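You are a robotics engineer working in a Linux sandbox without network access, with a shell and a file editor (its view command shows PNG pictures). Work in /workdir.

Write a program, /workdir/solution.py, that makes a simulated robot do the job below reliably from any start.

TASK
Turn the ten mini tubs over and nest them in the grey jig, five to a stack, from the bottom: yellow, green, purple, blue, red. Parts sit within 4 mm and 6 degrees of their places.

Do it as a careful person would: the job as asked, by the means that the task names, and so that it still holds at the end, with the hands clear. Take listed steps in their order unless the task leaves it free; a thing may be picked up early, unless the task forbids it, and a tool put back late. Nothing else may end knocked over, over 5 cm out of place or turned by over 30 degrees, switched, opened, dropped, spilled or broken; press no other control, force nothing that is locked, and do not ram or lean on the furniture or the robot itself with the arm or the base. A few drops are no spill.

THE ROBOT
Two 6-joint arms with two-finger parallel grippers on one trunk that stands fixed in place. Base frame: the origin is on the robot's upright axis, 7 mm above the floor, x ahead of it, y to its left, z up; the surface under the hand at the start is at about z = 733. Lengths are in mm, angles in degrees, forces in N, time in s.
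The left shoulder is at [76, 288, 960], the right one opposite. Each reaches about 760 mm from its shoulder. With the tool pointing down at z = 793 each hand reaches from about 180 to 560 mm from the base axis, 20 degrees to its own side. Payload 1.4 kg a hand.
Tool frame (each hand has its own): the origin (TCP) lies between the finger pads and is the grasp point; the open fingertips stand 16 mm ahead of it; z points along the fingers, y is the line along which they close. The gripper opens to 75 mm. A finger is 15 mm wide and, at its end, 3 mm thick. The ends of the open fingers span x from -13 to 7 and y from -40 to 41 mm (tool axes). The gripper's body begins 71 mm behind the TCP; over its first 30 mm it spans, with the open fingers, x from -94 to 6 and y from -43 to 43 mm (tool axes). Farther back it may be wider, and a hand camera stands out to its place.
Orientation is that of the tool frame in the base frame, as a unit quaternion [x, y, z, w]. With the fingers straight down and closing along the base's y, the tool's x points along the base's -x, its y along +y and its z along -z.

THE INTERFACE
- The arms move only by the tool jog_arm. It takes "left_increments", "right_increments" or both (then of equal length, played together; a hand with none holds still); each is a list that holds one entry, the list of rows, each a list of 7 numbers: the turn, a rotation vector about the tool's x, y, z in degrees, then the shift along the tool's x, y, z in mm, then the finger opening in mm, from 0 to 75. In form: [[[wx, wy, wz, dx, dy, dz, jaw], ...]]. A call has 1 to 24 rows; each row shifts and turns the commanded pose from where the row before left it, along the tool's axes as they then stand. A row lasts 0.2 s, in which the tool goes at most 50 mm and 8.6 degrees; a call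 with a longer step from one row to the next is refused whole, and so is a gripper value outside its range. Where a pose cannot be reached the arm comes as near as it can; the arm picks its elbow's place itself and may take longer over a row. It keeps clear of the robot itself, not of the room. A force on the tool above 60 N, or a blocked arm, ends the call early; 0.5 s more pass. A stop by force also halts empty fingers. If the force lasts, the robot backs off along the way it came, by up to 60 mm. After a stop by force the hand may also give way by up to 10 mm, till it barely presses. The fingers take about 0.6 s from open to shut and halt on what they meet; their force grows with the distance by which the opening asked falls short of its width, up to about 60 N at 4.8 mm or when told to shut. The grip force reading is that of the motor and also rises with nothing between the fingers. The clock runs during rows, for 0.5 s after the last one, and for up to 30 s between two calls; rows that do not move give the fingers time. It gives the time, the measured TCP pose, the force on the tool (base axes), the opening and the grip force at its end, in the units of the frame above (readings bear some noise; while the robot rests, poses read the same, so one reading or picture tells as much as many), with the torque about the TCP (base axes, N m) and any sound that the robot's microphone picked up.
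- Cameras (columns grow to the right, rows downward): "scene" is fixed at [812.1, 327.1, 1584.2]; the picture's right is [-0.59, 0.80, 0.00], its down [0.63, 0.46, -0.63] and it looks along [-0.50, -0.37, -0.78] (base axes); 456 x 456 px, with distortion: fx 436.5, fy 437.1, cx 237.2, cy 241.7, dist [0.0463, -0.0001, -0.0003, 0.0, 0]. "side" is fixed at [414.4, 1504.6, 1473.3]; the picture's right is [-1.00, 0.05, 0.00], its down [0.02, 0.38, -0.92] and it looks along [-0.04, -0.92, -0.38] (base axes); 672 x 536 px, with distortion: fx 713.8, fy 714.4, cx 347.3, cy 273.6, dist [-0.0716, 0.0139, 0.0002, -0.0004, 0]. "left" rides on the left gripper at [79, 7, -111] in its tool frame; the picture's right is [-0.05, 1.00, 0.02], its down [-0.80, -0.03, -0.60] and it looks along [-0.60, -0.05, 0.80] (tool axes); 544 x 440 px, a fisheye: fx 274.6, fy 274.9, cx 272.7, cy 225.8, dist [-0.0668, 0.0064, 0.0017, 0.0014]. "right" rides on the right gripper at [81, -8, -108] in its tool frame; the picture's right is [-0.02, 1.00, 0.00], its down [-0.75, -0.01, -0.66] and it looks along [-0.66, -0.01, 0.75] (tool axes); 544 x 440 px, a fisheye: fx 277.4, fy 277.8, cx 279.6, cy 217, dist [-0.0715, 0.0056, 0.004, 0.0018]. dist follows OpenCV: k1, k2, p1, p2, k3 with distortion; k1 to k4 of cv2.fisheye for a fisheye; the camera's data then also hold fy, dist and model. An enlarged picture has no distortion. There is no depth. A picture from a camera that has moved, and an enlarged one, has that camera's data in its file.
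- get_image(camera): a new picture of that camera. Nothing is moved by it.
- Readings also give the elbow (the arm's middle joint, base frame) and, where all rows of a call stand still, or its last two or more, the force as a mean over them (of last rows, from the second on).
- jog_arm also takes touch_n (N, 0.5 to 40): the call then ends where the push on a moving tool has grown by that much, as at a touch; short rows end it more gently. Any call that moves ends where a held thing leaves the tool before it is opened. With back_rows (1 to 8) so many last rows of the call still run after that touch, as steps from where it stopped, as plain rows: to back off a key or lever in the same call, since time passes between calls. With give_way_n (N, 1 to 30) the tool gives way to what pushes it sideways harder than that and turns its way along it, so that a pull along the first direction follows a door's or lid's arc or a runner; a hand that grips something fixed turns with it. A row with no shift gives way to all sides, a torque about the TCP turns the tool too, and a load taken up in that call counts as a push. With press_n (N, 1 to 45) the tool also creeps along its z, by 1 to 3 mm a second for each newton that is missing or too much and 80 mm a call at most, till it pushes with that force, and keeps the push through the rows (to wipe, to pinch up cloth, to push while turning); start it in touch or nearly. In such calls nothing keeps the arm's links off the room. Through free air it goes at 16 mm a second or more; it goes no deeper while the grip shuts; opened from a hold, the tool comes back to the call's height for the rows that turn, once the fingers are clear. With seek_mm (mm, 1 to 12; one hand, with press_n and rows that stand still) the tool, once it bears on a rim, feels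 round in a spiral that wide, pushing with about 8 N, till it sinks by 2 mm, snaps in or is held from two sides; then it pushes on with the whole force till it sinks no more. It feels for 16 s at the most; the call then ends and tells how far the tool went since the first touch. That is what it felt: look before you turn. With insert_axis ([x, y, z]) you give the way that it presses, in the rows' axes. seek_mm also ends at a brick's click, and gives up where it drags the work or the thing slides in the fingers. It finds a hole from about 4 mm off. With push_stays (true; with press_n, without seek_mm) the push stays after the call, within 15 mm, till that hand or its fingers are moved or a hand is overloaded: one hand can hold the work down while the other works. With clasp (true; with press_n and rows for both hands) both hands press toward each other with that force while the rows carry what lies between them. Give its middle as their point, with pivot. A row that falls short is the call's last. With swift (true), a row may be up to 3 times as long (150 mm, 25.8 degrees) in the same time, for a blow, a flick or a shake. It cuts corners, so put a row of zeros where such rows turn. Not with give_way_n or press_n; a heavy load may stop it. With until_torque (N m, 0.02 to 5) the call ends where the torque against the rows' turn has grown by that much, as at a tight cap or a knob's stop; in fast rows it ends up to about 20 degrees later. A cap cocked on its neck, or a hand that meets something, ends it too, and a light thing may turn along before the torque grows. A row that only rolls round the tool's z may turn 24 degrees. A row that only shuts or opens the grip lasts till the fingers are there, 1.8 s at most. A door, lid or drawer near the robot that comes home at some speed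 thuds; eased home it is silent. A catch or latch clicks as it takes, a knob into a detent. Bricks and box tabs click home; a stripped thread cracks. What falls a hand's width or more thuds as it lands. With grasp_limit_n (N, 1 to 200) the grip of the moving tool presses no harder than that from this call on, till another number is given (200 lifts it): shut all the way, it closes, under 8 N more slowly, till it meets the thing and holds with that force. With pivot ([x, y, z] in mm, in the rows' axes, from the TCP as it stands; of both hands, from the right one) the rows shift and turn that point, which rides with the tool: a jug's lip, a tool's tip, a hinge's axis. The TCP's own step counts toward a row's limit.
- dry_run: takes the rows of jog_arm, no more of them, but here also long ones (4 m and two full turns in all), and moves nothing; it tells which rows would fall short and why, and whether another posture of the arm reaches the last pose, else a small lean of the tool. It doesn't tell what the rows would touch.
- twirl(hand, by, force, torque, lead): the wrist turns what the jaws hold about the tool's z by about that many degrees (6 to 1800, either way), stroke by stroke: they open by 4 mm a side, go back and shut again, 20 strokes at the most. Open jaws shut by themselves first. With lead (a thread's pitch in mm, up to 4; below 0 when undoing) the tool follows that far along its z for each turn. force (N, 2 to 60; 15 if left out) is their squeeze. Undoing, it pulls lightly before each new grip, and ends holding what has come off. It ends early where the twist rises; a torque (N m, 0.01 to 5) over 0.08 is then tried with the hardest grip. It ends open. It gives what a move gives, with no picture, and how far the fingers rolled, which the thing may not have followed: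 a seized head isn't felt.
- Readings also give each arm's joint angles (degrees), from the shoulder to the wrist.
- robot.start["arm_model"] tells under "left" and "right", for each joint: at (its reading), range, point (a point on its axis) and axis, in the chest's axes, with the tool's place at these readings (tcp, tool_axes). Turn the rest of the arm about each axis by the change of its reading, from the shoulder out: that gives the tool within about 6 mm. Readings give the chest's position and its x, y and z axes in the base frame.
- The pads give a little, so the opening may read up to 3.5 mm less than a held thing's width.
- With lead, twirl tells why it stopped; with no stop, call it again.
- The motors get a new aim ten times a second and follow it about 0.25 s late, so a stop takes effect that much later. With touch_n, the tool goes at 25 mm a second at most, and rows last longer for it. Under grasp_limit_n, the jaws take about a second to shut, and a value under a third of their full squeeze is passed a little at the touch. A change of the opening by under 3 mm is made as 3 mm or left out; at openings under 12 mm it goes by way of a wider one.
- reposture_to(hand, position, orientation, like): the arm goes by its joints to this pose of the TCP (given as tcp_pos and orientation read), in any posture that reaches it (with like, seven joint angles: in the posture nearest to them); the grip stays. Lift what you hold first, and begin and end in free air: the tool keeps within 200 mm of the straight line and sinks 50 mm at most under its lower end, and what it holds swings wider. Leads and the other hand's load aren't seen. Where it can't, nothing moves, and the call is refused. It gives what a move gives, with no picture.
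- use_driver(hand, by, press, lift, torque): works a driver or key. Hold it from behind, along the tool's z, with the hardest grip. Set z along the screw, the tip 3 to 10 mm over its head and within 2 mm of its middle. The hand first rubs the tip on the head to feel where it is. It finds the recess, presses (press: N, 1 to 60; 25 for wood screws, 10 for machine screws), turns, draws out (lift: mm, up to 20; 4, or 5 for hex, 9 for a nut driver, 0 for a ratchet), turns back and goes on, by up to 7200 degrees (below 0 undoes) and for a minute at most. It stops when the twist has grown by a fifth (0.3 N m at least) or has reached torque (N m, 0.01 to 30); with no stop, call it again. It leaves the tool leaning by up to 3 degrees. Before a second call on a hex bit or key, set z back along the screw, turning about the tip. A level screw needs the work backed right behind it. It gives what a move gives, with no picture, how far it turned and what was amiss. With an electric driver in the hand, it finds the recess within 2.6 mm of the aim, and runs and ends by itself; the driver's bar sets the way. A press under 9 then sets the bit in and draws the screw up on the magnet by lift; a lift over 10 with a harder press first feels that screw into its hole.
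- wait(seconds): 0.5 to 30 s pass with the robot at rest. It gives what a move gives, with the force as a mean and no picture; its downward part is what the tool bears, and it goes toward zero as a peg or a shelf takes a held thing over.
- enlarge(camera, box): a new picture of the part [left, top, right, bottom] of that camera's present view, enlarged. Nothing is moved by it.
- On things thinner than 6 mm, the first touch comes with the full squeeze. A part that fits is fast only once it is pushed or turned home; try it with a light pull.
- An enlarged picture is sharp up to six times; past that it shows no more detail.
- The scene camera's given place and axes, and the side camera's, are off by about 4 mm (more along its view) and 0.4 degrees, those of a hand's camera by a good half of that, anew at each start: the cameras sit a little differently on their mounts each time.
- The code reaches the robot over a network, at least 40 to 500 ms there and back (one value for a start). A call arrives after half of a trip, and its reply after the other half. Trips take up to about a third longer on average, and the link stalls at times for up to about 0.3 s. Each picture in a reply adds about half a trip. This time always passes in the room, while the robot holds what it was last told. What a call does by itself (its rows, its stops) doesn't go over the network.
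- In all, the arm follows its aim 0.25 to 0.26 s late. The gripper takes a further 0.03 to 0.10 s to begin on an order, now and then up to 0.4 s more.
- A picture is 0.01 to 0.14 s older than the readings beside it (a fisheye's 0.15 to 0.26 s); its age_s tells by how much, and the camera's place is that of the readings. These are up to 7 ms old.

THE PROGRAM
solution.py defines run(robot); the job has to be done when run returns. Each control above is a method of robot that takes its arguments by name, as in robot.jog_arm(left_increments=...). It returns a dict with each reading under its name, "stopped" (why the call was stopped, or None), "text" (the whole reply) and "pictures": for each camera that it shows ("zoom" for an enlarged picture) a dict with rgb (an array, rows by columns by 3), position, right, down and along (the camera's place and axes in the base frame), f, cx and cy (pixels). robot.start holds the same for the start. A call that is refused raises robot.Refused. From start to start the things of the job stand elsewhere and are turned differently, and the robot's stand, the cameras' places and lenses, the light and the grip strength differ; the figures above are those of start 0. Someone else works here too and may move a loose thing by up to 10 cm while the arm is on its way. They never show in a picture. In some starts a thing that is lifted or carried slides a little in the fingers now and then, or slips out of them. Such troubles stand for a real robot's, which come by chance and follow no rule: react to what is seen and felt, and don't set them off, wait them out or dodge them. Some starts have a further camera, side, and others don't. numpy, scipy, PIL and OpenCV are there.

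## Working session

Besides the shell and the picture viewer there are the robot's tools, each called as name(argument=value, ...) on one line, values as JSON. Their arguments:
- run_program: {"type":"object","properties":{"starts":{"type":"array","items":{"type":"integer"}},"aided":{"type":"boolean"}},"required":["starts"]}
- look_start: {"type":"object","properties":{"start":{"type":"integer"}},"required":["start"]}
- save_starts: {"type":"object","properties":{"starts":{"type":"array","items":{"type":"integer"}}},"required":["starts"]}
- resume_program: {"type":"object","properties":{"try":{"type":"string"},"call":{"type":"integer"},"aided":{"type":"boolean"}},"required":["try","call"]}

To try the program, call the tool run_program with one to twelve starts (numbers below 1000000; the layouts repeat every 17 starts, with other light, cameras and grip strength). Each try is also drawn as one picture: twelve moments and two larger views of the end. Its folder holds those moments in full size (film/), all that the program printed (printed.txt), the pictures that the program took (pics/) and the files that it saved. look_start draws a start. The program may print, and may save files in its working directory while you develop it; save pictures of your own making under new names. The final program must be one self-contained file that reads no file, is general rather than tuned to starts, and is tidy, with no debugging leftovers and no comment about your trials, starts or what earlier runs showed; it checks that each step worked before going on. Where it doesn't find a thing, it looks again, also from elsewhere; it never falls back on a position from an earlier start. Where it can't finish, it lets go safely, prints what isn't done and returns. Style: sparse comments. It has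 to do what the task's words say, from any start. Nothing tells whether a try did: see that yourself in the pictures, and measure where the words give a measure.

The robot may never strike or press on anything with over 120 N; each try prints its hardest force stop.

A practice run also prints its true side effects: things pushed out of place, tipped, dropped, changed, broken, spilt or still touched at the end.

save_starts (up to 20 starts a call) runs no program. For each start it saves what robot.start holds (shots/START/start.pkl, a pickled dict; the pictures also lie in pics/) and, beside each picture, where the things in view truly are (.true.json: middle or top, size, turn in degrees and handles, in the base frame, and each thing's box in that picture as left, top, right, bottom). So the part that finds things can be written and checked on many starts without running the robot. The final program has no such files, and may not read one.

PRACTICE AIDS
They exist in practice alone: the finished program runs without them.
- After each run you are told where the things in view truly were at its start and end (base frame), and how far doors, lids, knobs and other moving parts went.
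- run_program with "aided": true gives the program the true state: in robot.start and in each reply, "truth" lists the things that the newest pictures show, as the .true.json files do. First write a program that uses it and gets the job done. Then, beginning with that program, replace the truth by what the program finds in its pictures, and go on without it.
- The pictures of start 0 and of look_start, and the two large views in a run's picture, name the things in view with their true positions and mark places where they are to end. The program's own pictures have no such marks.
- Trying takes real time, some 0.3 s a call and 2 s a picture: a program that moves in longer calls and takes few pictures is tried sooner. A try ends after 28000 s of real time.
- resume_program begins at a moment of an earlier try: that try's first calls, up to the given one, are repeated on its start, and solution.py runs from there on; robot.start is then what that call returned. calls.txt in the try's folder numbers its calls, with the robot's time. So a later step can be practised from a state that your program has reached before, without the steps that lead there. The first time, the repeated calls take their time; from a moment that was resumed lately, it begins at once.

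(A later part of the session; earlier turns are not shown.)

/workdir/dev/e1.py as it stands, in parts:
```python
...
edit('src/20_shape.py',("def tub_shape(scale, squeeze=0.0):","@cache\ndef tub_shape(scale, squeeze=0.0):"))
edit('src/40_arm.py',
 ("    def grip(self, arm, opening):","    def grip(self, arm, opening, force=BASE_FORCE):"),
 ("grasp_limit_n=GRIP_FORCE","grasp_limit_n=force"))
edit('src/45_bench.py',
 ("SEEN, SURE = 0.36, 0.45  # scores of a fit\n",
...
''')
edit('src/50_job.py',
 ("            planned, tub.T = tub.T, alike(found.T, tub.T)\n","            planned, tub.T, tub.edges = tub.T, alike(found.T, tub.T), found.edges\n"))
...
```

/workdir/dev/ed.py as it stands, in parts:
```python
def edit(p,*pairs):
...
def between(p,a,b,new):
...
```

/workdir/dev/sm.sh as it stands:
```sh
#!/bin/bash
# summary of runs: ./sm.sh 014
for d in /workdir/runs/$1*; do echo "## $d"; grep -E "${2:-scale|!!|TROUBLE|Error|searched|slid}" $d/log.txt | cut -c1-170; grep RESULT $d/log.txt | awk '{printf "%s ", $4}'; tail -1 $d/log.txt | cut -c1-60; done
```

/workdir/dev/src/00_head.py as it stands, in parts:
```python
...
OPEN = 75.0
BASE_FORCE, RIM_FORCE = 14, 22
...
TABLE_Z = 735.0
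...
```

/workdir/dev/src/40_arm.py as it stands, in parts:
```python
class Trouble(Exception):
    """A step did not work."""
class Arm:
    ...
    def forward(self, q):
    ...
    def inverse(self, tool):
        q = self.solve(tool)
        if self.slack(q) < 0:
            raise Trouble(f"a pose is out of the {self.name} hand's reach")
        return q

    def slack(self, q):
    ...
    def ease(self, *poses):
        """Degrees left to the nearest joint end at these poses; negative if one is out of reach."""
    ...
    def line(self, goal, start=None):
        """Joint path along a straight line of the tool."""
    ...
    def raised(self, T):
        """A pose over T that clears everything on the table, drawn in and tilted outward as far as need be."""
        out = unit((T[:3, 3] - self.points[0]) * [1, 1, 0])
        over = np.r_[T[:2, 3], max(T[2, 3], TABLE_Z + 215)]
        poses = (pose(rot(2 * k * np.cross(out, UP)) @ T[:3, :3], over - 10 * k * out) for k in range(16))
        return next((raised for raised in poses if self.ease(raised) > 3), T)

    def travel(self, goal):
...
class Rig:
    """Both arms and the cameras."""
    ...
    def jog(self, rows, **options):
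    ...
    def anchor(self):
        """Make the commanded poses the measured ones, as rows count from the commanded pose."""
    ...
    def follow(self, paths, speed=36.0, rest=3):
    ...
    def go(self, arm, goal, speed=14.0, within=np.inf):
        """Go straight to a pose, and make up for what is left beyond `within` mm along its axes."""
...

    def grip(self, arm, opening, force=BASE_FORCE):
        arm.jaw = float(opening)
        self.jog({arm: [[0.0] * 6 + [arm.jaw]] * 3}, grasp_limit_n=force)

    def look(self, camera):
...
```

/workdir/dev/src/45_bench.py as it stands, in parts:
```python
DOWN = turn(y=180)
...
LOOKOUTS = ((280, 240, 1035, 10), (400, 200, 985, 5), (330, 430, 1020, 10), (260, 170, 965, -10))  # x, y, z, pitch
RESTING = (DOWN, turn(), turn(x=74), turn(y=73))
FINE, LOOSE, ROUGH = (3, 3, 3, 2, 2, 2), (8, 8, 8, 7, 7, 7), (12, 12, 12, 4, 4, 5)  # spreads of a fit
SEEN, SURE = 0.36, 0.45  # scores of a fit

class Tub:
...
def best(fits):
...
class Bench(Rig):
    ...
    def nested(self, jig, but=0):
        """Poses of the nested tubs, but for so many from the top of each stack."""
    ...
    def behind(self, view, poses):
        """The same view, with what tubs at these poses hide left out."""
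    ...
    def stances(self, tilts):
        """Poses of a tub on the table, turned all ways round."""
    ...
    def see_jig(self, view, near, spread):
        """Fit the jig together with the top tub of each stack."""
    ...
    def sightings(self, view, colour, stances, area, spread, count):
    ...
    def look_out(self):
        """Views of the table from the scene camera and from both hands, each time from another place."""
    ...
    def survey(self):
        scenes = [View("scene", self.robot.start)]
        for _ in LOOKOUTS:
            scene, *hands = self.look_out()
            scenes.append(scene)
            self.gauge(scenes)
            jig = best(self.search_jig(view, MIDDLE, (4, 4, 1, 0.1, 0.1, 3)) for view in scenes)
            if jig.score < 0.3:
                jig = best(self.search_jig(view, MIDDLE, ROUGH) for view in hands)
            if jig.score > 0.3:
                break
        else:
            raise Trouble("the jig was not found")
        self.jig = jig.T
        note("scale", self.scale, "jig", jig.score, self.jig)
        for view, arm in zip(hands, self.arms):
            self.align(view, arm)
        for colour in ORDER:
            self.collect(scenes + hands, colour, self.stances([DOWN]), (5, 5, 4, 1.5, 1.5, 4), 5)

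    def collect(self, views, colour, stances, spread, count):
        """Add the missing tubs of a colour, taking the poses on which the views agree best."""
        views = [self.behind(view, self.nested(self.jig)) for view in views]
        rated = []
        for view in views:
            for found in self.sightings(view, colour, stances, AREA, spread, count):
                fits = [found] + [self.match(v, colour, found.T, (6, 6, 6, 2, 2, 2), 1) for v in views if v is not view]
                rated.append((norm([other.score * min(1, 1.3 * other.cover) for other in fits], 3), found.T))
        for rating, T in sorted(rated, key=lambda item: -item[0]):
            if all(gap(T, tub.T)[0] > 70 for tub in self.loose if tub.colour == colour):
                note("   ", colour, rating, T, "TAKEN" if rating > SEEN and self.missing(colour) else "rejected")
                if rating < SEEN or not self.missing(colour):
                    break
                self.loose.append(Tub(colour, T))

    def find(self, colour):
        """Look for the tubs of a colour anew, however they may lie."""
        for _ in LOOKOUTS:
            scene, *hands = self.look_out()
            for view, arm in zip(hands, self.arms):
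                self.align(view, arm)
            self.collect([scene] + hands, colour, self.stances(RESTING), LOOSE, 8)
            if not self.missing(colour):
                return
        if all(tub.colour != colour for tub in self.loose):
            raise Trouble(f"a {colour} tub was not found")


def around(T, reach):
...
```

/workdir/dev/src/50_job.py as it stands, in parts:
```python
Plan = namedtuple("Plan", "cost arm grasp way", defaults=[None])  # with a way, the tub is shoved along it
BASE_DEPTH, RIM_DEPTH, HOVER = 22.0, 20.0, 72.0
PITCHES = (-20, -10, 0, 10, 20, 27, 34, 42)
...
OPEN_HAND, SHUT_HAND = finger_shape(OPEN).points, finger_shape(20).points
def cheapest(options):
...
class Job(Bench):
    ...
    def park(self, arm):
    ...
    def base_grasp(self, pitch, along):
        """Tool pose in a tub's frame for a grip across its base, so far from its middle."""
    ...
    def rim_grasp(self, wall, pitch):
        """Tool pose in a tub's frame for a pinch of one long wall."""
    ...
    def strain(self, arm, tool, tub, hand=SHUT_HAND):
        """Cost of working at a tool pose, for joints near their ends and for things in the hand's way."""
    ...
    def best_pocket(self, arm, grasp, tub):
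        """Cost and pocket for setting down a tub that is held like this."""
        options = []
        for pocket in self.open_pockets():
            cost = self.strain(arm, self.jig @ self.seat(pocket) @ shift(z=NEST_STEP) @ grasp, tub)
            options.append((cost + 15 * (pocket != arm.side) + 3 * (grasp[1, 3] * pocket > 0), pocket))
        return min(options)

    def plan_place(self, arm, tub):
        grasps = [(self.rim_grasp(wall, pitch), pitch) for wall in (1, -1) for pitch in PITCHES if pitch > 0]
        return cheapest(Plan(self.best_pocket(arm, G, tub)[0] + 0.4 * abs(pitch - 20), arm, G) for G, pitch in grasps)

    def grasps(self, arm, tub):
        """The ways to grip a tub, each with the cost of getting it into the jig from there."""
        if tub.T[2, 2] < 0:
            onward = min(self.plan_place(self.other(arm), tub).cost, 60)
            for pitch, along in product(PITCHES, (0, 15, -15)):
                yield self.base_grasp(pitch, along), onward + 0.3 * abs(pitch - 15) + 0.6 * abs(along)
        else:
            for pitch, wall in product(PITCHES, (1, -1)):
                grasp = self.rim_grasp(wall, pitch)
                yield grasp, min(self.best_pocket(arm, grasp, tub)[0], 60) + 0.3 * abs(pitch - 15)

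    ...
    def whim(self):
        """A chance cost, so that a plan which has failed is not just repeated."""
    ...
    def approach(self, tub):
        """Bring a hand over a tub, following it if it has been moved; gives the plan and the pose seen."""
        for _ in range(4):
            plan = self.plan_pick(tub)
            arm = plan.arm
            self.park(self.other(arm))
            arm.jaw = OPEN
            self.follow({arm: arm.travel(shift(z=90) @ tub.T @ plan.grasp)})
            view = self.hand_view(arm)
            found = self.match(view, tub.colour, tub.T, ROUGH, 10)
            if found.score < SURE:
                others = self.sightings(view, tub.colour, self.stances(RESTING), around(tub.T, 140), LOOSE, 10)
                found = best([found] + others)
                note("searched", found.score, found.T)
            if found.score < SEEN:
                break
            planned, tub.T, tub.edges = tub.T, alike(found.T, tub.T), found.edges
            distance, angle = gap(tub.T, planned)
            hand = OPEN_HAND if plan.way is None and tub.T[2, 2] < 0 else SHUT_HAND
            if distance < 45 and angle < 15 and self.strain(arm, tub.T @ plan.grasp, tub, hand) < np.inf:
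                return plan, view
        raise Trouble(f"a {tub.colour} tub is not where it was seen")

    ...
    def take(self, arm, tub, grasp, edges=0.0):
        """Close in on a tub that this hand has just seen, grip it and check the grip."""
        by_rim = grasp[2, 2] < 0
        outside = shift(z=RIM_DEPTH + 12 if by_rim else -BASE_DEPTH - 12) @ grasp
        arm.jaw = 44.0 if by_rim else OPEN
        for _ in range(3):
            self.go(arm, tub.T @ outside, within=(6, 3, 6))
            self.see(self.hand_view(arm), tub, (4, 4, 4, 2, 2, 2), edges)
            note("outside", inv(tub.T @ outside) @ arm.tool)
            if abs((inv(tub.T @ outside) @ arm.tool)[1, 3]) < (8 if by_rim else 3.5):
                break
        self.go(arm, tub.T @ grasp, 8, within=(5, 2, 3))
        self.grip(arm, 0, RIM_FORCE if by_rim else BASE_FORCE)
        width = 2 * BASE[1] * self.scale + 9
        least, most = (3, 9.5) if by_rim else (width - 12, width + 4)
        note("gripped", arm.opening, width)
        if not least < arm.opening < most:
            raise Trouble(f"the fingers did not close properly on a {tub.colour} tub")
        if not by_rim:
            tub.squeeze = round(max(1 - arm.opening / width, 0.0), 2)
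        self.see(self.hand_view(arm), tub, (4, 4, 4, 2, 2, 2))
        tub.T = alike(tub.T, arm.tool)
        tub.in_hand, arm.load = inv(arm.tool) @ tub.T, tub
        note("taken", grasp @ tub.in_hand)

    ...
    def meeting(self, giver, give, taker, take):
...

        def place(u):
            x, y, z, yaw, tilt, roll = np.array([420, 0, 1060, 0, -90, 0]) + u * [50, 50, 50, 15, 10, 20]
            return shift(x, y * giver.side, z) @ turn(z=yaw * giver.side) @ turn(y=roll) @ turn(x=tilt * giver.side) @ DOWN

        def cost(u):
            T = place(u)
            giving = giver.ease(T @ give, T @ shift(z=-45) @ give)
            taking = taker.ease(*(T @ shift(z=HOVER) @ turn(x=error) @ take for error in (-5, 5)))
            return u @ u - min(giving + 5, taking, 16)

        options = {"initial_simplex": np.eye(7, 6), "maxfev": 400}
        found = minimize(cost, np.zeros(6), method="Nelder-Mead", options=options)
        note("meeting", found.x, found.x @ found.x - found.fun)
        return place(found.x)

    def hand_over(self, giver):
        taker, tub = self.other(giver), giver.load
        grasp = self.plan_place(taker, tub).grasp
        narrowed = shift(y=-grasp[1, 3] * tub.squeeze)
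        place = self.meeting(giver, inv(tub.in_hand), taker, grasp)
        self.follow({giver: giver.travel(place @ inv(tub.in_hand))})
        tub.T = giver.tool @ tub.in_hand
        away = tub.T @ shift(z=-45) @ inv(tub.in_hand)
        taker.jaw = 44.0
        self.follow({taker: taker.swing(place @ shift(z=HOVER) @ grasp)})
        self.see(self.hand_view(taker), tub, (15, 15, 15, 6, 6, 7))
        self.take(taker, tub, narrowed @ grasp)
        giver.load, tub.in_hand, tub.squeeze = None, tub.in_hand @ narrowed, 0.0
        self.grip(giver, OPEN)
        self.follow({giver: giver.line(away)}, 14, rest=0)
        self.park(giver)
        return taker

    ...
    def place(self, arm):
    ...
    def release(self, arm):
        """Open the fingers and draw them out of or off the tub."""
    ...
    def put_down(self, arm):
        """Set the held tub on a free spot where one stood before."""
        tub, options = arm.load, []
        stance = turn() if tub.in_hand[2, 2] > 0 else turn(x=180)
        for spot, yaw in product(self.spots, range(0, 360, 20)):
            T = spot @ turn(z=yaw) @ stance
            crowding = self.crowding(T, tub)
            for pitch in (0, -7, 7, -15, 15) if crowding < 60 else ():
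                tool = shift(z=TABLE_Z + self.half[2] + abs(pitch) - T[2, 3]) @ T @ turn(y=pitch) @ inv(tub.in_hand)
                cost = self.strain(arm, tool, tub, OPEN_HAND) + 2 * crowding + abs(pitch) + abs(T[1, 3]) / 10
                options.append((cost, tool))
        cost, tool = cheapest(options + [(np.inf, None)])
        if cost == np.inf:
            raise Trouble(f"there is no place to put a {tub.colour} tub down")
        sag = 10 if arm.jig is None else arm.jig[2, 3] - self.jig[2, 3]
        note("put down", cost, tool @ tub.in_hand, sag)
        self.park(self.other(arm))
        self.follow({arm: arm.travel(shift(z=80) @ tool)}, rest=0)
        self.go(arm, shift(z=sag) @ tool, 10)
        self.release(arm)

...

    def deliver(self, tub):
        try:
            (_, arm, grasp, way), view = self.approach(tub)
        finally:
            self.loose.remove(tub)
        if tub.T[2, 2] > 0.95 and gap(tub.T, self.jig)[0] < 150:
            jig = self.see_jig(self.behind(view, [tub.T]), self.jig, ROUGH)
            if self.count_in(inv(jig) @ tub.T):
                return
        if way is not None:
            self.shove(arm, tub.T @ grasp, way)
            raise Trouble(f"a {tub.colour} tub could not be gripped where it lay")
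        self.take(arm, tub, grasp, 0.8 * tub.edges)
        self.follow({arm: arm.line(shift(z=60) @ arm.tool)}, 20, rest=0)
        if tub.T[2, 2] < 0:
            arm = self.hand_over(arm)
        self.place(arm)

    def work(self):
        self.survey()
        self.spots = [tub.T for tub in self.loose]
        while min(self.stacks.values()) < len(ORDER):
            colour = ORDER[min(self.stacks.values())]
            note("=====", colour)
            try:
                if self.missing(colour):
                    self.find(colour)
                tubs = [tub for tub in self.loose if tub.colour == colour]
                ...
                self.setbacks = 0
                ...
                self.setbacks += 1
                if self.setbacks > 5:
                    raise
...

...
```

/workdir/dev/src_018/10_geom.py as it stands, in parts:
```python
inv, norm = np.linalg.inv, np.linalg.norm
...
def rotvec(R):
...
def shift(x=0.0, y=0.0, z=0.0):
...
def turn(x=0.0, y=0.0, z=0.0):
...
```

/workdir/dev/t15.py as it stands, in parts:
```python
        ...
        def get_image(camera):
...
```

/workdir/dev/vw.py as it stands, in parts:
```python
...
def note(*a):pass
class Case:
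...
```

```bash
cd /workdir/dev && cat > e2.py <<'EOF'
from ed import *
edit('src/40_arm.py',
 ("        if self.slack(q) < 0:\n","        if self.slack(q) < -4:\n"),
 ("max(T[2, 3], TABLE_Z + 215)","max(T[2, 3], TABLE_Z + 230)"),
 ("""    def grip(self, arm, opening, force=BASE_FORCE):
        arm.jaw = float(opening)
        self.jog({arm: [[0.0] * 6 + [arm.jaw]] * 3}, grasp_limit_n=force)
""","""    def grip(self, arm, opening, **options):
        arm.jaw = float(opening)
        self.jog({arm: [[0.0] * 6 + [arm.jaw]] * 3}, **options)
"""))
edit('src/45_bench.py',
 ("SEEN, SURE = 0.36, 0.45  # scores of a fit","SEEN, SURE, AGREED = 0.36, 0.45, 0.52  # scores of a fit"),
 ("(5, 5, 4, 1.5, 1.5, 4), 5)","(5, 5, 4, 1.5, 1.5, 4), 5, AGREED)"),
 ("def collect(self, views, colour, stances, spread, count):","def collect(self, views, colour, stances, spread, count, least):"),
 ("rating > SEEN and","rating > least and"),("if rating < SEEN or","if rating < least or"),
 ("""        for _ in LOOKOUTS:
            scene, *hands = self.look_out()
            for view, arm""","""        for least in np.linspace(AGREED, SEEN, len(LOOKOUTS)):
            scene, *hands = self.look_out()
            for view, arm"""),
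 ("self.stances(RESTING), LOOSE, 8)","self.stances(RESTING), LOOSE, 8, least)"))
edit('src/50_job.py',
 ("self.grip(arm, 0, RIM_FORCE if by_rim else BASE_FORCE)","self.grip(arm, 0, grasp_limit_n=RIM_FORCE if by_rim else BASE_FORCE)"),
 ("(cost + 15 * (pocket != arm.side) + 3 * (grasp[1, 3] * pocket > 0), pocket)","(cost + 15 * (pocket != arm.side), pocket)"),
 ("onward = min(self.plan_place(self.other(arm), tub).cost, 60)","onward = min(self.plan_pinch(self.other(arm), tub, 20).cost, 60)"),
 ("        grasp = self.plan_place(taker, tub).grasp\n","        grasp = self.plan_pinch(taker, tub, max(20, 35 - rotvec(tub.in_hand[:3, :3])[1])).grasp\n"),
 ("        away = tub.T @ shift(z=-45) @","        away = tub.T @ shift(z=-RETREAT) @"),
 ("BASE_DEPTH, RIM_DEPTH, HOVER = 22.0, 20.0, 72.0","BASE_DEPTH, RIM_DEPTH, HOVER, RETREAT = 22.0, 20.0, 72.0, 45.0"),
 ("if self.setbacks > 5:","if self.setbacks > 9:"),
 ("""                others = self.sightings(view, tub.colour, self.stances(RESTING), around(tub.T, 140), LOOSE, 10)
                found = best([found] + others)
""","""                rest = self.behind(view, self.nested(self.jig))
                with suppress(Trouble):
                    rest = self.behind(view, self.nested(self.see_jig(view, self.jig, ROUGH)))
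                other = best(self.sightings(rest, tub.colour, self.stances(RESTING), around(tub.T, 140), LOOSE, 10))
                found = other if 0.9 * other.score > found.score else found
"""),
)
between('src/50_job.py',"    def plan_place(","    def grasps(",'''    def plan_pinch(self, arm, tub, wanted):
        """How to take a tub over from the other hand; the wall that is then on top suits the wrists best."""
        plans = []
        for wall, pitch in product((1, -1), PITCHES[3:]):
            grasp = self.rim_grasp(wall, pitch)
            cost = self.best_pocket(arm, grasp, tub)[0] + 0.4 * abs(pitch - wanted) + 25 * (wall != arm.side)
            plans.append(Plan(cost, arm, grasp))
        return cheapest(plans)

''')
between('src/50_job.py',"        def place(u):","    def hand_over(",'''        def place(u):
            x, y, z, yaw, tilt, roll = np.array([420, 0, 1045, 0, -88, 0]) + u * [60, 50, 50, 15, 10, 20]
            side = giver.side
            return shift(x, y * side, z) @ turn(z=yaw * side) @ turn(y=roll) @ turn(x=tilt * side) @ DOWN

        def cost(u):
            T = place(u)
            giving = giver.ease(T @ give, T @ shift(z=-RETREAT) @ give)
            taking = taker.ease(T @ take, *(T @ shift(z=HOVER) @ turn(x=error) @ take for error in (-7, 7)))
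            return u @ u - min(giving, taking, 20) + 5 * max(0, 4 - giving)

        u = np.zeros(6)
        for _ in range(2):
            u = minimize(cost, u, method="Nelder-Mead", options={"initial_simplex": u + np.eye(7, 6), "maxfev": 250}).x
        note("meeting", u, u @ u - cost(u))
        return place(u)

''')
between('src/50_job.py',"                cost = self.strain(arm, tool, tub, OPEN_HAND) + 2","    def deliver(",'''                cost = self.strain(arm, tool, tub, OPEN_HAND) + 2 * crowding + abs(pitch) + self.whim()
                options.append((cost + norm(T[:2, 3] - (420, 0)) / 10, tool))
        cost, tool = cheapest(options + [(np.inf, None)])
        if cost == np.inf:
            raise Trouble(f"there is no place to put a {tub.colour} tub down")
        note("put down", cost, tool @ tub.in_hand)
        self.park(self.other(arm))
        self.follow({arm: arm.travel(shift(z=60) @ tool)}, rest=0)
        for height in range(32, -41, -9):
            self.go(arm, shift(z=height) @ tool, 10)
            if arm.tool[2, 3] > tool[2, 3] + height + 5:
                break
        note("landed", height)
        self.anchor()
        self.loose.append(Tub(tub.colour, arm.tool @ tub.in_hand))
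        self.release(arm)

    def let_go(self, arm):
        if arm.load:
            self.grip(arm, 0)
        if arm.load and arm.opening > 2:
            self.put_down(arm)
        else:
            arm.load = None
            self.grip(arm, min(arm.opening + 30, OPEN))
            if abs(arm.tool[1, 3]) < 150 or arm.tool[2, 3] < TABLE_Z + 150:
                self.go(arm, arm.tool @ shift(z=-40))

    def free_hands(self):
        """Draw empty hands back and put down what the others hold."""
        for arm in sorted(self.arms, key=lambda arm: (arm.load is not None, arm.opening)):
            for _ in range(3):
                with suppress(Trouble):
                    self.let_go(arm)
                if not arm.load:
                    break

''')
EOF
python3 e2.py && ./build.sh && python3 - <<'EOF'
from vw import *
C=Case('019_start25');j=C.j
for p in (-20,20): 
    ih=inv(j.base_grasp(p,0));print(p,rotvec(ih[:3,:3]))
EOF
cat > x3.py <<'EOF'


# ---- practice: let tubs fall on purpose ----
_follow = Rig.follow; _dr = dict(rng=None, done=set())
def _f(self, paths, speed=36.0, rest=3):
    if _dr["rng"] is None: _dr["rng"] = np.random.default_rng(int(abs(self.robot.start["left_tcp_pos"][0]) * 1000))
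    rng = _dr["rng"]
    (arm, path), = paths.items(); n = sum(self.stacks.values())
    if arm.load and len(path) == 48 and n not in _dr["done"] and (arm.opening < 20 or rng.random() < 0.45):
        _dr["done"].add(n)
        if rng.random() < DROP_RATE:
            P = np.array([arm.forward(q)[:3, 3] for q in path]); L = np.r_[0, np.cumsum(norm(np.diff(P, axis=0), axis=1))]
            k = max(2, int(np.searchsorted(L, rng.uniform(0.05, 1) * L[-1])))
            _follow(self, {arm: path[:k]}, speed, 0)
            note("DROP", arm.load.colour, "rim" if arm.opening < 20 else "base", arm.tool @ arm.load.in_hand)
            self.grip(arm, OPEN)
            with suppress(Trouble): _follow(self, {arm: arm.line(arm.tool @ shift(z=-30))}, 30, 3)
            self.robot.get_image(camera="scene")
            arm.load = None
            raise Trouble("dropped on purpose")
    _follow(self, paths, speed, rest)
Rig.follow = _f
DROP_RATE = 0.7
EOF
```

```text
1260 ../solution.py
unused []
-20 [  0. -20.   0.]
20 [ 0. 20.  0.]
```

run_program(starts=[18,25,10,13,21,23,24,29,16])

```text
start 18: the program ran to its end; ended at 801 s after 315 calls; force stops 0; side effects: none; picture: runs/020_start18/film.png
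truly, at the start (base frame, mm): 
truly, at the end (base frame, mm): mini tub middle [559.0, -81.0, 782.0], turned -2.0 degrees; mini tub middle [565.0, 50.0, 782.0], turned -4.0 degrees; mini tub middle [565.0, 50.0, 795.0], turned 176.0 degrees; mini tub middle [559.0, -81.0, 795.0], turned -2.0 degrees; mini tub middle [559.0, -81.0, 807.0], turned -2.0 degrees; mini tub middle [565.0, 50.0, 807.0], turned -4.0 degrees; mini tub middle [565.0, 50.0, 820.0], turned -4.0 degrees; mini tub middle [559.0, -81.0, 820.0], turned -2.0 degrees; mini tub middle [559.0, -81.0, 832.0], turned -2.0 degrees; mini tub middle [565.0, 50.0, 833.0], turned -4.0 degrees

start 25: the program ran to its end; ended at 720 s after 324 calls; force stops 0; side effects: none; picture: runs/020_start25/film.png
truly, at the start (base frame, mm): 
truly, at the end (base frame, mm): mini tub middle [452.0, -36.0, 781.0], turned 0.0 degrees; mini tub middle [453.0, 86.0, 781.0], turned 0.0 degrees; mini tub middle [453.0, 86.0, 793.0], turned -180.0 degrees; mini tub middle [452.0, -36.0, 793.0], turned 0.0 degrees; mini tub middle [452.0, -36.0, 804.0], turned 0.0 degrees; mini tub middle [453.0, 86.0, 804.0], turned 0.0 degrees; mini tub middle [453.0, 86.0, 816.0], turned 0.0 degrees; mini tub middle [452.0, -36.0, 815.0], turned 0.0 degrees; mini tub middle [452.0, -36.0, 827.0], turned 0.0 degrees; mini tub middle [453.0, 86.0, 828.0], turned 0.0 degrees

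start 10: the program ran to its end; ended at 839 s after 390 calls; force stops 0; side effects: none; picture: runs/020_start10/film.png
truly, at the start (base frame, mm): 
truly, at the end (base frame, mm): mini tub middle [382.0, -81.0, 775.0], turned -7.0 degrees; mini tub middle [399.0, 49.0, 775.0], turned -7.0 degrees; mini tub middle [399.0, 49.0, 788.0], turned 173.0 degrees; mini tub middle [382.0, -81.0, 788.0], turned -7.0 degrees; mini tub middle [382.0, -81.0, 800.0], turned -7.0 degrees; mini tub middle [399.0, 49.0, 800.0], turned -7.0 degrees; mini tub middle [399.0, 49.0, 813.0], turned -7.0 degrees; mini tub middle [382.0, -81.0, 812.0], turned -7.0 degrees; mini tub middle [382.0, -81.0, 825.0], turned -7.0 degrees; mini tub middle [399.0, 49.0, 825.0], turned -7.0 degrees

start 13: the program ran to its end; ended at 727 s after 324 calls; force stops 0; side effects: none; picture: runs/020_start13/film.png
truly, at the start (base frame, mm): 
truly, at the end (base frame, mm): mini tub middle [434.0, 38.0, 778.0], turned 9.0 degrees; mini tub middle [412.0, 168.0, 778.0], turned 9.0 degrees; mini tub middle [412.0, 168.0, 790.0], turned -171.0 degrees; mini tub middle [434.0, 38.0, 790.0], turned 9.0 degrees; mini tub middle [434.0, 38.0, 803.0], turned 9.0 degrees; mini tub middle [412.0, 168.0, 803.0], turned 9.0 degrees; mini tub middle [412.0, 168.0, 815.0], turned 9.0 degrees; mini tub middle [434.0, 38.0, 815.0], turned 9.0 degrees; mini tub middle [434.0, 38.0, 828.0], turned 9.0 degrees; mini tub middle [412.0, 168.0, 828.0], turned 9.0 degrees

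start 21: the program ran to its end; ended at 858 s after 341 calls; force stops 0; side effects: none; picture: runs/020_start21/film.png
truly, at the start (base frame, mm): mini tub middle [459.0, 199.0, 757.0], turned -16.0 degrees; mini tub middle [460.0, -316.0, 757.0], turned -10.0 degrees; mini tub middle [243.0, -46.0, 757.0], turned -87.0 degrees; mini tub middle [255.0, 382.0, 757.0], turned -18.0 degrees; mini tub middle [286.0, 243.0, 757.0], turned 13.0 degrees; mini tub middle [389.0, -176.0, 757.0], turned -1.0 degrees; mini tub middle [241.0, -195.0, 757.0], turned -3.0 degrees; mini tub middle [484.0, 363.0, 757.0], turned -9.0 degrees; mini tub middle [238.0, 105.0, 757.0], turned -95.0 degrees; mini tub middle [285.0, -375.0, 757.0], turned -24.0 degrees; leaflet middle [661.0, -13.0, 873.0], turned -94.0 degrees
truly, at the end (base frame, mm): mini tub middle [391.0, -55.0, 763.0], turned -4.0 degrees; mini tub middle [398.0, 68.0, 763.0], turned -3.0 degrees; mini tub middle [391.0, -55.0, 774.0], turned -4.0 degrees; mini tub middle [398.0, 68.0, 774.0], turned -3.0 degrees; mini tub middle [391.0, -55.0, 786.0], turned -4.0 degrees; mini tub middle [398.0, 68.0, 786.0], turned -3.0 degrees; mini tub middle [398.0, 68.0, 798.0], turned -3.0 degrees; mini tub middle [391.0, -55.0, 797.0], turned -4.0 degrees; mini tub middle [391.0, -55.0, 808.0], turned -4.0 degrees; mini tub middle [398.0, 68.0, 809.0], turned -3.0 degrees

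start 23: the program ran to its end; ended at 729 s after 304 calls; force stops 0; side effects: none; picture: runs/020_start23/film.png
truly, at the start (base frame, mm): mini tub middle [437.0, 274.0, 762.0], turned 27.0 degrees; mini tub middle [571.0, -267.0, 762.0], turned 0.0 degrees; mini tub middle [284.0, -69.0, 762.0], turned -76.0 degrees; mini tub middle [224.0, 370.0, 762.0], turned 12.0 degrees; mini tub middle [236.0, 254.0, 762.0], turned 20.0 degrees; mini tub middle [519.0, -141.0, 762.0], turned 16.0 degrees; mini tub middle [329.0, -214.0, 762.0], turned 10.0 degrees; mini tub middle [452.0, 409.0, 762.0], turned 24.0 degrees; mini tub middle [245.0, 101.0, 762.0], turned -60.0 degrees; mini tub middle [359.0, -379.0, 762.0], turned 39.0 degrees
truly, at the end (base frame, mm): mini tub middle [434.0, -22.0, 768.0], turned 11.0 degrees; mini tub middle [408.0, 113.0, 768.0], turned 11.0 degrees; mini tub middle [408.0, 113.0, 781.0], turned -169.0 degrees; mini tub middle [434.0, -22.0, 781.0], turned 11.0 degrees; mini tub middle [434.0, -22.0, 794.0], turned 11.0 degrees; mini tub middle [408.0, 113.0, 794.0], turned 11.0 degrees; mini tub middle [408.0, 113.0, 807.0], turned 11.0 degrees; mini tub middle [434.0, -22.0, 807.0], turned 11.0 degrees; mini tub middle [434.0, -22.0, 821.0], turned 11.0 degrees; mini tub middle [408.0, 113.0, 821.0], turned 11.0 degrees

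start 24: the program ran to its end; ended at 741 s after 309 calls; force stops 0; side effects: none; picture: runs/020_start24/film.png
truly, at the start (base frame, mm): mini tub middle [577.0, 140.0, 771.0], turned -19.0 degrees; mini tub middle [490.0, -424.0, 771.0], turned -5.0 degrees; mini tub middle [304.0, -131.0, 771.0], turned -98.0 degrees; mini tub middle [392.0, 325.0, 771.0], turned -10.0 degrees; mini tub middle [384.0, 191.0, 771.0], turned -45.0 degrees; mini tub middle [484.0, -290.0, 771.0], turned -30.0 degrees; mini tub middle [298.0, -265.0, 771.0], turned -14.0 degrees; mini tub middle [658.0, 249.0, 771.0], turned -30.0 degrees; mini tub middle [349.0, 23.0, 771.0], turned -91.0 degrees; mini tub middle [302.0, -402.0, 771.0], turned 3.0 degrees
truly, at the end (base frame, mm): mini tub middle [483.0, -135.0, 777.0], turned -7.0 degrees; mini tub middle [500.0, -5.0, 777.0], turned -8.0 degrees; mini tub middle [500.0, -5.0, 790.0], turned 172.0 degrees; mini tub middle [483.0, -135.0, 790.0], turned -7.0 degrees; mini tub middle [483.0, -135.0, 802.0], turned -7.0 degrees; mini tub middle [500.0, -5.0, 802.0], turned -8.0 degrees; mini tub middle [500.0, -5.0, 815.0], turned -8.0 degrees; mini tub middle [483.0, -135.0, 814.0], turned -7.0 degrees; mini tub middle [483.0, -135.0, 827.0], turned -7.0 degrees; mini tub middle [500.0, -5.0, 827.0], turned -8.0 degrees

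start 29: the program ran to its end; ended at 844 s after 374 calls; force stops 0; side effects: none; picture: runs/020_start29/film.png
truly, at the start (base frame, mm): 
truly, at the end (base frame, mm): mini tub middle [493.0, -60.0, 770.0], turned 11.0 degrees; mini tub middle [470.0, 62.0, 770.0], turned 11.0 degrees; mini tub middle [470.0, 62.0, 782.0], turned -169.0 degrees; mini tub middle [493.0, -60.0, 781.0], turned 11.0 degrees; mini tub middle [493.0, -60.0, 793.0], turned 11.0 degrees; mini tub middle [470.0, 62.0, 793.0], turned 11.0 degrees; mini tub middle [470.0, 62.0, 805.0], turned 11.0 degrees; mini tub middle [493.0, -60.0, 804.0], turned 11.0 degrees; mini tub middle [493.0, -60.0, 816.0], turned 11.0 degrees; mini tub middle [470.0, 62.0, 817.0], turned 11.0 degrees

start 16: the program ran to its end; ended at 631 s after 299 calls; force stops 0; side effects: none; picture: runs/020_start16/film.png
truly, at the start (base frame, mm): 
truly, at the end (base frame, mm): mini tub middle [416.0, -62.0, 777.0], turned -8.0 degrees; mini tub middle [435.0, 74.0, 777.0], turned -8.0 degrees; mini tub middle [435.0, 74.0, 790.0], turned 172.0 degrees; mini tub middle [416.0, -62.0, 790.0], turned -8.0 degrees; mini tub middle [416.0, -62.0, 804.0], turned -8.0 degrees; mini tub middle [435.0, 74.0, 804.0], turned -8.0 degrees; mini tub middle [435.0, 74.0, 817.0], turned -8.0 degrees; mini tub middle [416.0, -62.0, 817.0], turned -8.0 degrees; mini tub middle [416.0, -62.0, 830.0], turned -8.0 degrees; mini tub middle [435.0, 74.0, 830.0], turned -8.0 degrees
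```

```bash
cd /workdir/dev && cp -r src src_020 && ./sm.sh 020 '!!|TROUBLE|Error|searched|put down|landed|slid' | grep -v RESULT; python3 st1.py 020; python3 st2.py 020; grep -h meeting ../runs/020_*/log.txt | awk '{printf "%.0f\n", $NF}' | sort -n | tr '\n' ' '
```

```text
## /workdir/runs/020_start10
 33 t92 slid [-2.0 2.5 -1.8][0.8 -0.4 -0.8]
 38 t102 searched 0.707 [417.7 -351.9 758.2][4.5 -176.3 -1.1]
 82 t196 TROUBLE a green tub could not be gripped where it lay
145 t326 slid [-2.0 3.2 -0.3][1.5 0.2 -1.9]
153 t343 searched 0.749 [436.4 -211.2 758.3][175.1 -33.5 -7.0]
199 t445 slid [-5.7 2.2 -2.6][1.0 0.3 -0.6]
208 t463 searched 0.611 [250.3 -221.2 760.7][172.0 -47.4 4.7]
216 t477 !! jog_arm ['stopped in row 5 (right hand): the held thing left the tool; the commanded pose is now the measured one']
218 t479 TROUBLE stopped in row 5 (right hand): the held thing left the tool; the commanded pose is now the measured one
230 t502 searched 0.614 [260.9 -221.9 761.1][170.7 -50.4 4.6]
281 t609 slid [-3.5 2.0 -1.4][0.8 0.8 -0.6]
294 t641 TROUBLE a red tub could not be gripped where it lay
339 t736 searched 0.726 [254.0 -383.3 761.2][-4.6 -176.8 -3.2]
348 t755 !! jog_arm ['heard: thud', 'stopped in row 14 (right hand): the held thing left the tool; the commanded pose is now the measured one']
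350 t756 TROUBLE stopped in row 14 (right hand): the held thing left the tool; the commanded pose is now the measured one
## /workdir/runs/020_start13
 31 t88 slid [-5.2 1.0 -0.3][1.2 1.3 0.8]
 74 t177 searched 0.669 [289.4 10.8 767.8][-132.7 112.2 4.7]
185 t418 slid [-4.6 1.2 -0.1][1.4 0.4 0.2]
243 t545 slid [-4.5 0.1 -0.7][0.8 0.5 1.4]
254 t570 TROUBLE a red tub is not where it was expected
286 t645 slid [-1.9 -2.6 1.6][0.1 1.3 3.2]
## /workdir/runs/020_start16
 65 t158 searched 0.639 [256.0 -32.6 771.1][-115.7 134.0 6.2]
113 t258 slid [-3.3 2.6 -1.6][1.8 -0.2 -0.5]
## /workdir/runs/020_start18
128 t337 slid [-3.9 -0.9 0.0][-0.3 1.0 2.5]
217 t557 slid [-3.3 -1.9 -0.5][-0.9 0.4 0.4]
## /workdir/runs/020_start21
 15 t60 !! jog_arm ['heard: thud', 'stopped in row 10 (left hand): the held thing left the tool; the commanded pose is now the measured one']
 17 t62 TROUBLE stopped in row 10 (left hand): the held thing left the tool; the commanded pose is now the measured one
 48 t147 slid [-4.3 0.9 -2.8][0.4 0.2 0.6]
201 t520 slid [-6.5 -0.8 -1.7][-0.5 0.5 0.9]
240 t613 TROUBLE a blue tub is not where it was expected
## /workdir/runs/020_start23
117 t292 slid [-4.5 1.8 -1.6][0.8 0.3 -0.9]
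173 t422 slid [-3.5 -0.5 -0.0][-0.1 1.1 0.9]
208 t502 TROUBLE a blue tub did not sink into its seat
244 t588 searched 0.429 [251.4 91.8 757.3][150.5 -89.3 6.5]
## /workdir/runs/020_start24
 71 t184 TROUBLE a green tub is not where it was expected
102 t257 slid [-4.0 -0.7 -0.8][-0.3 0.5 -0.2]
129 t323 slid [-3.1 1.5 -2.0][0.8 -0.1 0.1]
211 t514 slid [-3.1 -1.9 -1.3][0.4 0.5 0.6]
243 t585 slid [-3.3 3.8 -1.9][4.0 -0.4 -1.1]
## /workdir/runs/020_start25
 30 t88 slid [-6.8 -1.4 -1.8][-0.5 1.6 1.6]
 65 t158 slid [2.2 -1.6 3.8][-2.7 0.4 0.2]
192 t433 slid [-5.3 -1.6 -1.0][-1.0 1.4 1.6]
288 t639 slid [-4.2 -1.9 -1.0][-0.9 0.9 1.9]
## /workdir/runs/020_start29
 29 t85 slid [-6.0 1.7 -5.7][0.8 -3.0 -0.4]
 41 t107 TROUBLE a yellow tub is not where it was expected
 58 t148 TROUBLE a yellow tub could not be gripped where it lay
 75 t190 TROUBLE a yellow tub could not be gripped where it lay
 90 t229 TROUBLE a yellow tub could not be gripped where it lay
124 t305 slid [2.3 -0.7 1.4][-1.0 -3.5 0.9]
156 t374 slid [-4.0 -0.4 -1.4][-0.8 0.3 -0.6]
187 t440 slid [-4.6 0.5 -0.4][1.4 1.4 0.5]
242 t562 slid [-8.6 1.1 -4.7][1.1 4.2 -0.0]
('approach', 'tub') 111 score [0.12 0.36 0.58 0.65] edges [0.25 0.51 0.75 0.81] cover [0.6  0.73 1.  ]
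    low: [(np.float64(0.12), np.float64(0.25), '020_10', 38), (np.float64(0.13), np.float64(0.27), '020_10', 339), (np.float64(0.24), np.float64(0.34), '020_10', 208), (np.float64(0.34), np.float64(0.43), '020_10', 153)]
('take', 'tub') 402 score [0.03 0.45 0.52 0.57] edges [0.14 0.58 0.65 0.7 ] cover [0.29 0.65 0.92]
    low: [(np.float64(0.07), np.float64(0.14), '020_13', 254), (np.float64(0.03), np.float64(0.17), '020_29', 41), (np.float64(0.12), np.float64(0.22), '020_21', 240), (np.float64(0.11), np.float64(0.25), '020_24', 71)]
('hand_over', 'tub') 90 score [0.38 0.43 0.49 0.51] edges [0.54 0.57 0.61 0.63] cover [0.87 0.93 0.98]
    low: [(np.float64(0.46), np.float64(0.54), '020_16', 132), (np.float64(0.41), np.float64(0.55), '020_29', 232), (np.float64(0.4), np.float64(0.55), '020_25', 19), (np.float64(0.48), np.float64(0.56), '020_29', 292)]
('see_load', 'tub') 228 score [0.47 0.52 0.57 0.61] edges [0.58 0.68 0.73 0.76] cover [0.63 0.65 0.67]
    low: [(np.float64(0.47), np.float64(0.58), '020_10', 33), (np.float64(0.47), np.float64(0.63), '020_13', 37), (np.float64(0.49), np.float64(0.65), '020_13', 35), (np.float64(0.55), np.float64(0.65), '020_29', 29)]
('offset', 'jig') 228 score [0.35 0.4  0.45 0.48] edges [0.49 0.54 0.6  0.63] cover [0.5  0.55 0.67]
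    low: [(np.float64(0.35), np.float64(0.49), '020_18', 132), (np.float64(0.39), np.float64(0.51), '020_18', 221), (np.float64(0.37), np.float64(0.51), '020_18', 65), (np.float64(0.39), np.float64(0.51), '020_18', 280)]
('place', 'jig') 90 score [0.37 0.4  0.46 0.48] edges [0.5  0.56 0.6  0.63] cover [0.41 0.44 0.57]
    low: [(np.float64(0.37), np.float64(0.5), '020_24', 66), (np.float64(0.39), np.float64(0.52), '020_24', 108), (np.float64(0.39), np.float64(0.53), '020_29', 193), (np.float64(0.38), np.float64(0.53), '020_18', 136)]
('place', 'tub') 90 score [0.46 0.52 0.56 0.59] edges [0.57 0.62 0.66 0.71] cover [0.76 0.82 0.85]
    low: [(np.float64(0.48), np.float64(0.57), '020_24', 308), (np.float64(0.46), np.float64(0.57), '020_18', 42), (np.float64(0.49), np.float64(0.6), '020_18', 287), (np.float64(0.52), np.float64(0.61), '020_24', 162)]
('approach', 'jig') 8 score [0.35 0.37 0.43 0.45] edges [0.48 0.5  0.57 0.6 ] cover [0.16 0.21 0.56]
    low: [(np.float64(0.35), np.float64(0.48), '020_10', 38), (np.float64(0.42), np.float64(0.53), '020_10', 339), (np.float64(0.45), np.float64(0.58), '020_10', 208), (np.float64(0.45), np.float64(0.58), '020_10', 230)]
('deliver', 'jig') 1 score [0.59 0.59 0.59 0.59] edges [0.74 0.74 0.74 0.74] cover [0.53 0.53 0.53]
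    low: [(np.float64(0.59), np.float64(0.74), '020_23', 213)]
level 0 18 mean [-0.  -0.2  0.2  0.2  0.4 -0. ] min [-1.3 -1.6 -2.  -0.7 -0.6 -0.8] max [1.7 1.6 1.8 0.8 1.1 1.1]
level 1 18 mean [-0.9  0.3 -1.4  0.2  0.  -0.1] min [-2.4 -2.3 -4.5 -0.5 -1.2 -2. ] max [0.4 3.  1.3 1.4 1.3 1.6]
level 2 18 mean [ 0.3 -0.2 -0.2  0.3 -0.4 -0. ] min [-1.3 -2.1 -2.8 -1.1 -1.2 -1.6] max [1.5 1.7 2.  1.  0.7 1.3]
level 3 19 mean [-1.4  0.3 -1.8  0.1 -0.4 -0.3] min [-3.2 -2.  -4.7 -0.8 -1.  -1.8] max [0.3 2.4 0.7 0.7 0.6 0.5]
level 4 18 mean [-0.2  0.4 -0.3  0.2 -0.  -0.1] min [-2.3 -1.7 -2.5 -0.7 -1.1 -1.1] max [1.7 1.9 2.  1.1 0.5 0.7]
approach tub 108 sc 0.34 0.43 mean [-2.4  0.4 -1.  -0.1  0.  -0.1] sd [11.7 12.6  8.1  2.7  2.8  2.7] max [33.8 37.3 23.6 10.3  7.   7.7]
hand_over tub 94 sc 0.38 0.53 mean [ 2.1  3.  -1.9  0.2 -3.8 -1. ] sd [14.5 16.9  8.7  2.4  2.6  5.2] max [30.4 32.4 27.8  6.7 16.   9.9]
see_load tub 228 sc 0.47 0.58 mean [-0.8 -0.  -0.1 -0.   0.1  0. ] sd [1.7 1.  0.9 0.7 0.6 0.9] max [8.5 3.8 5.7 4.  4.1 3.2]
18 20 20 20 20 20 20 20 20 20 20 20 20 20 20 20 20 20 20 20 20 20 20 20 20 20 20 20 20 20 20 20 20 20 20 20 20 20 20 20 20 20 20 20 20 20 20 20 20 20 20 20 20 20 20 20 20 20 20 20 20 20 20 20 20 20 20 20 20 20 20 20 20 20 20 20 20 20 20 20 20 20 20 20 20 20 20 20 20 20 20 20 
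```

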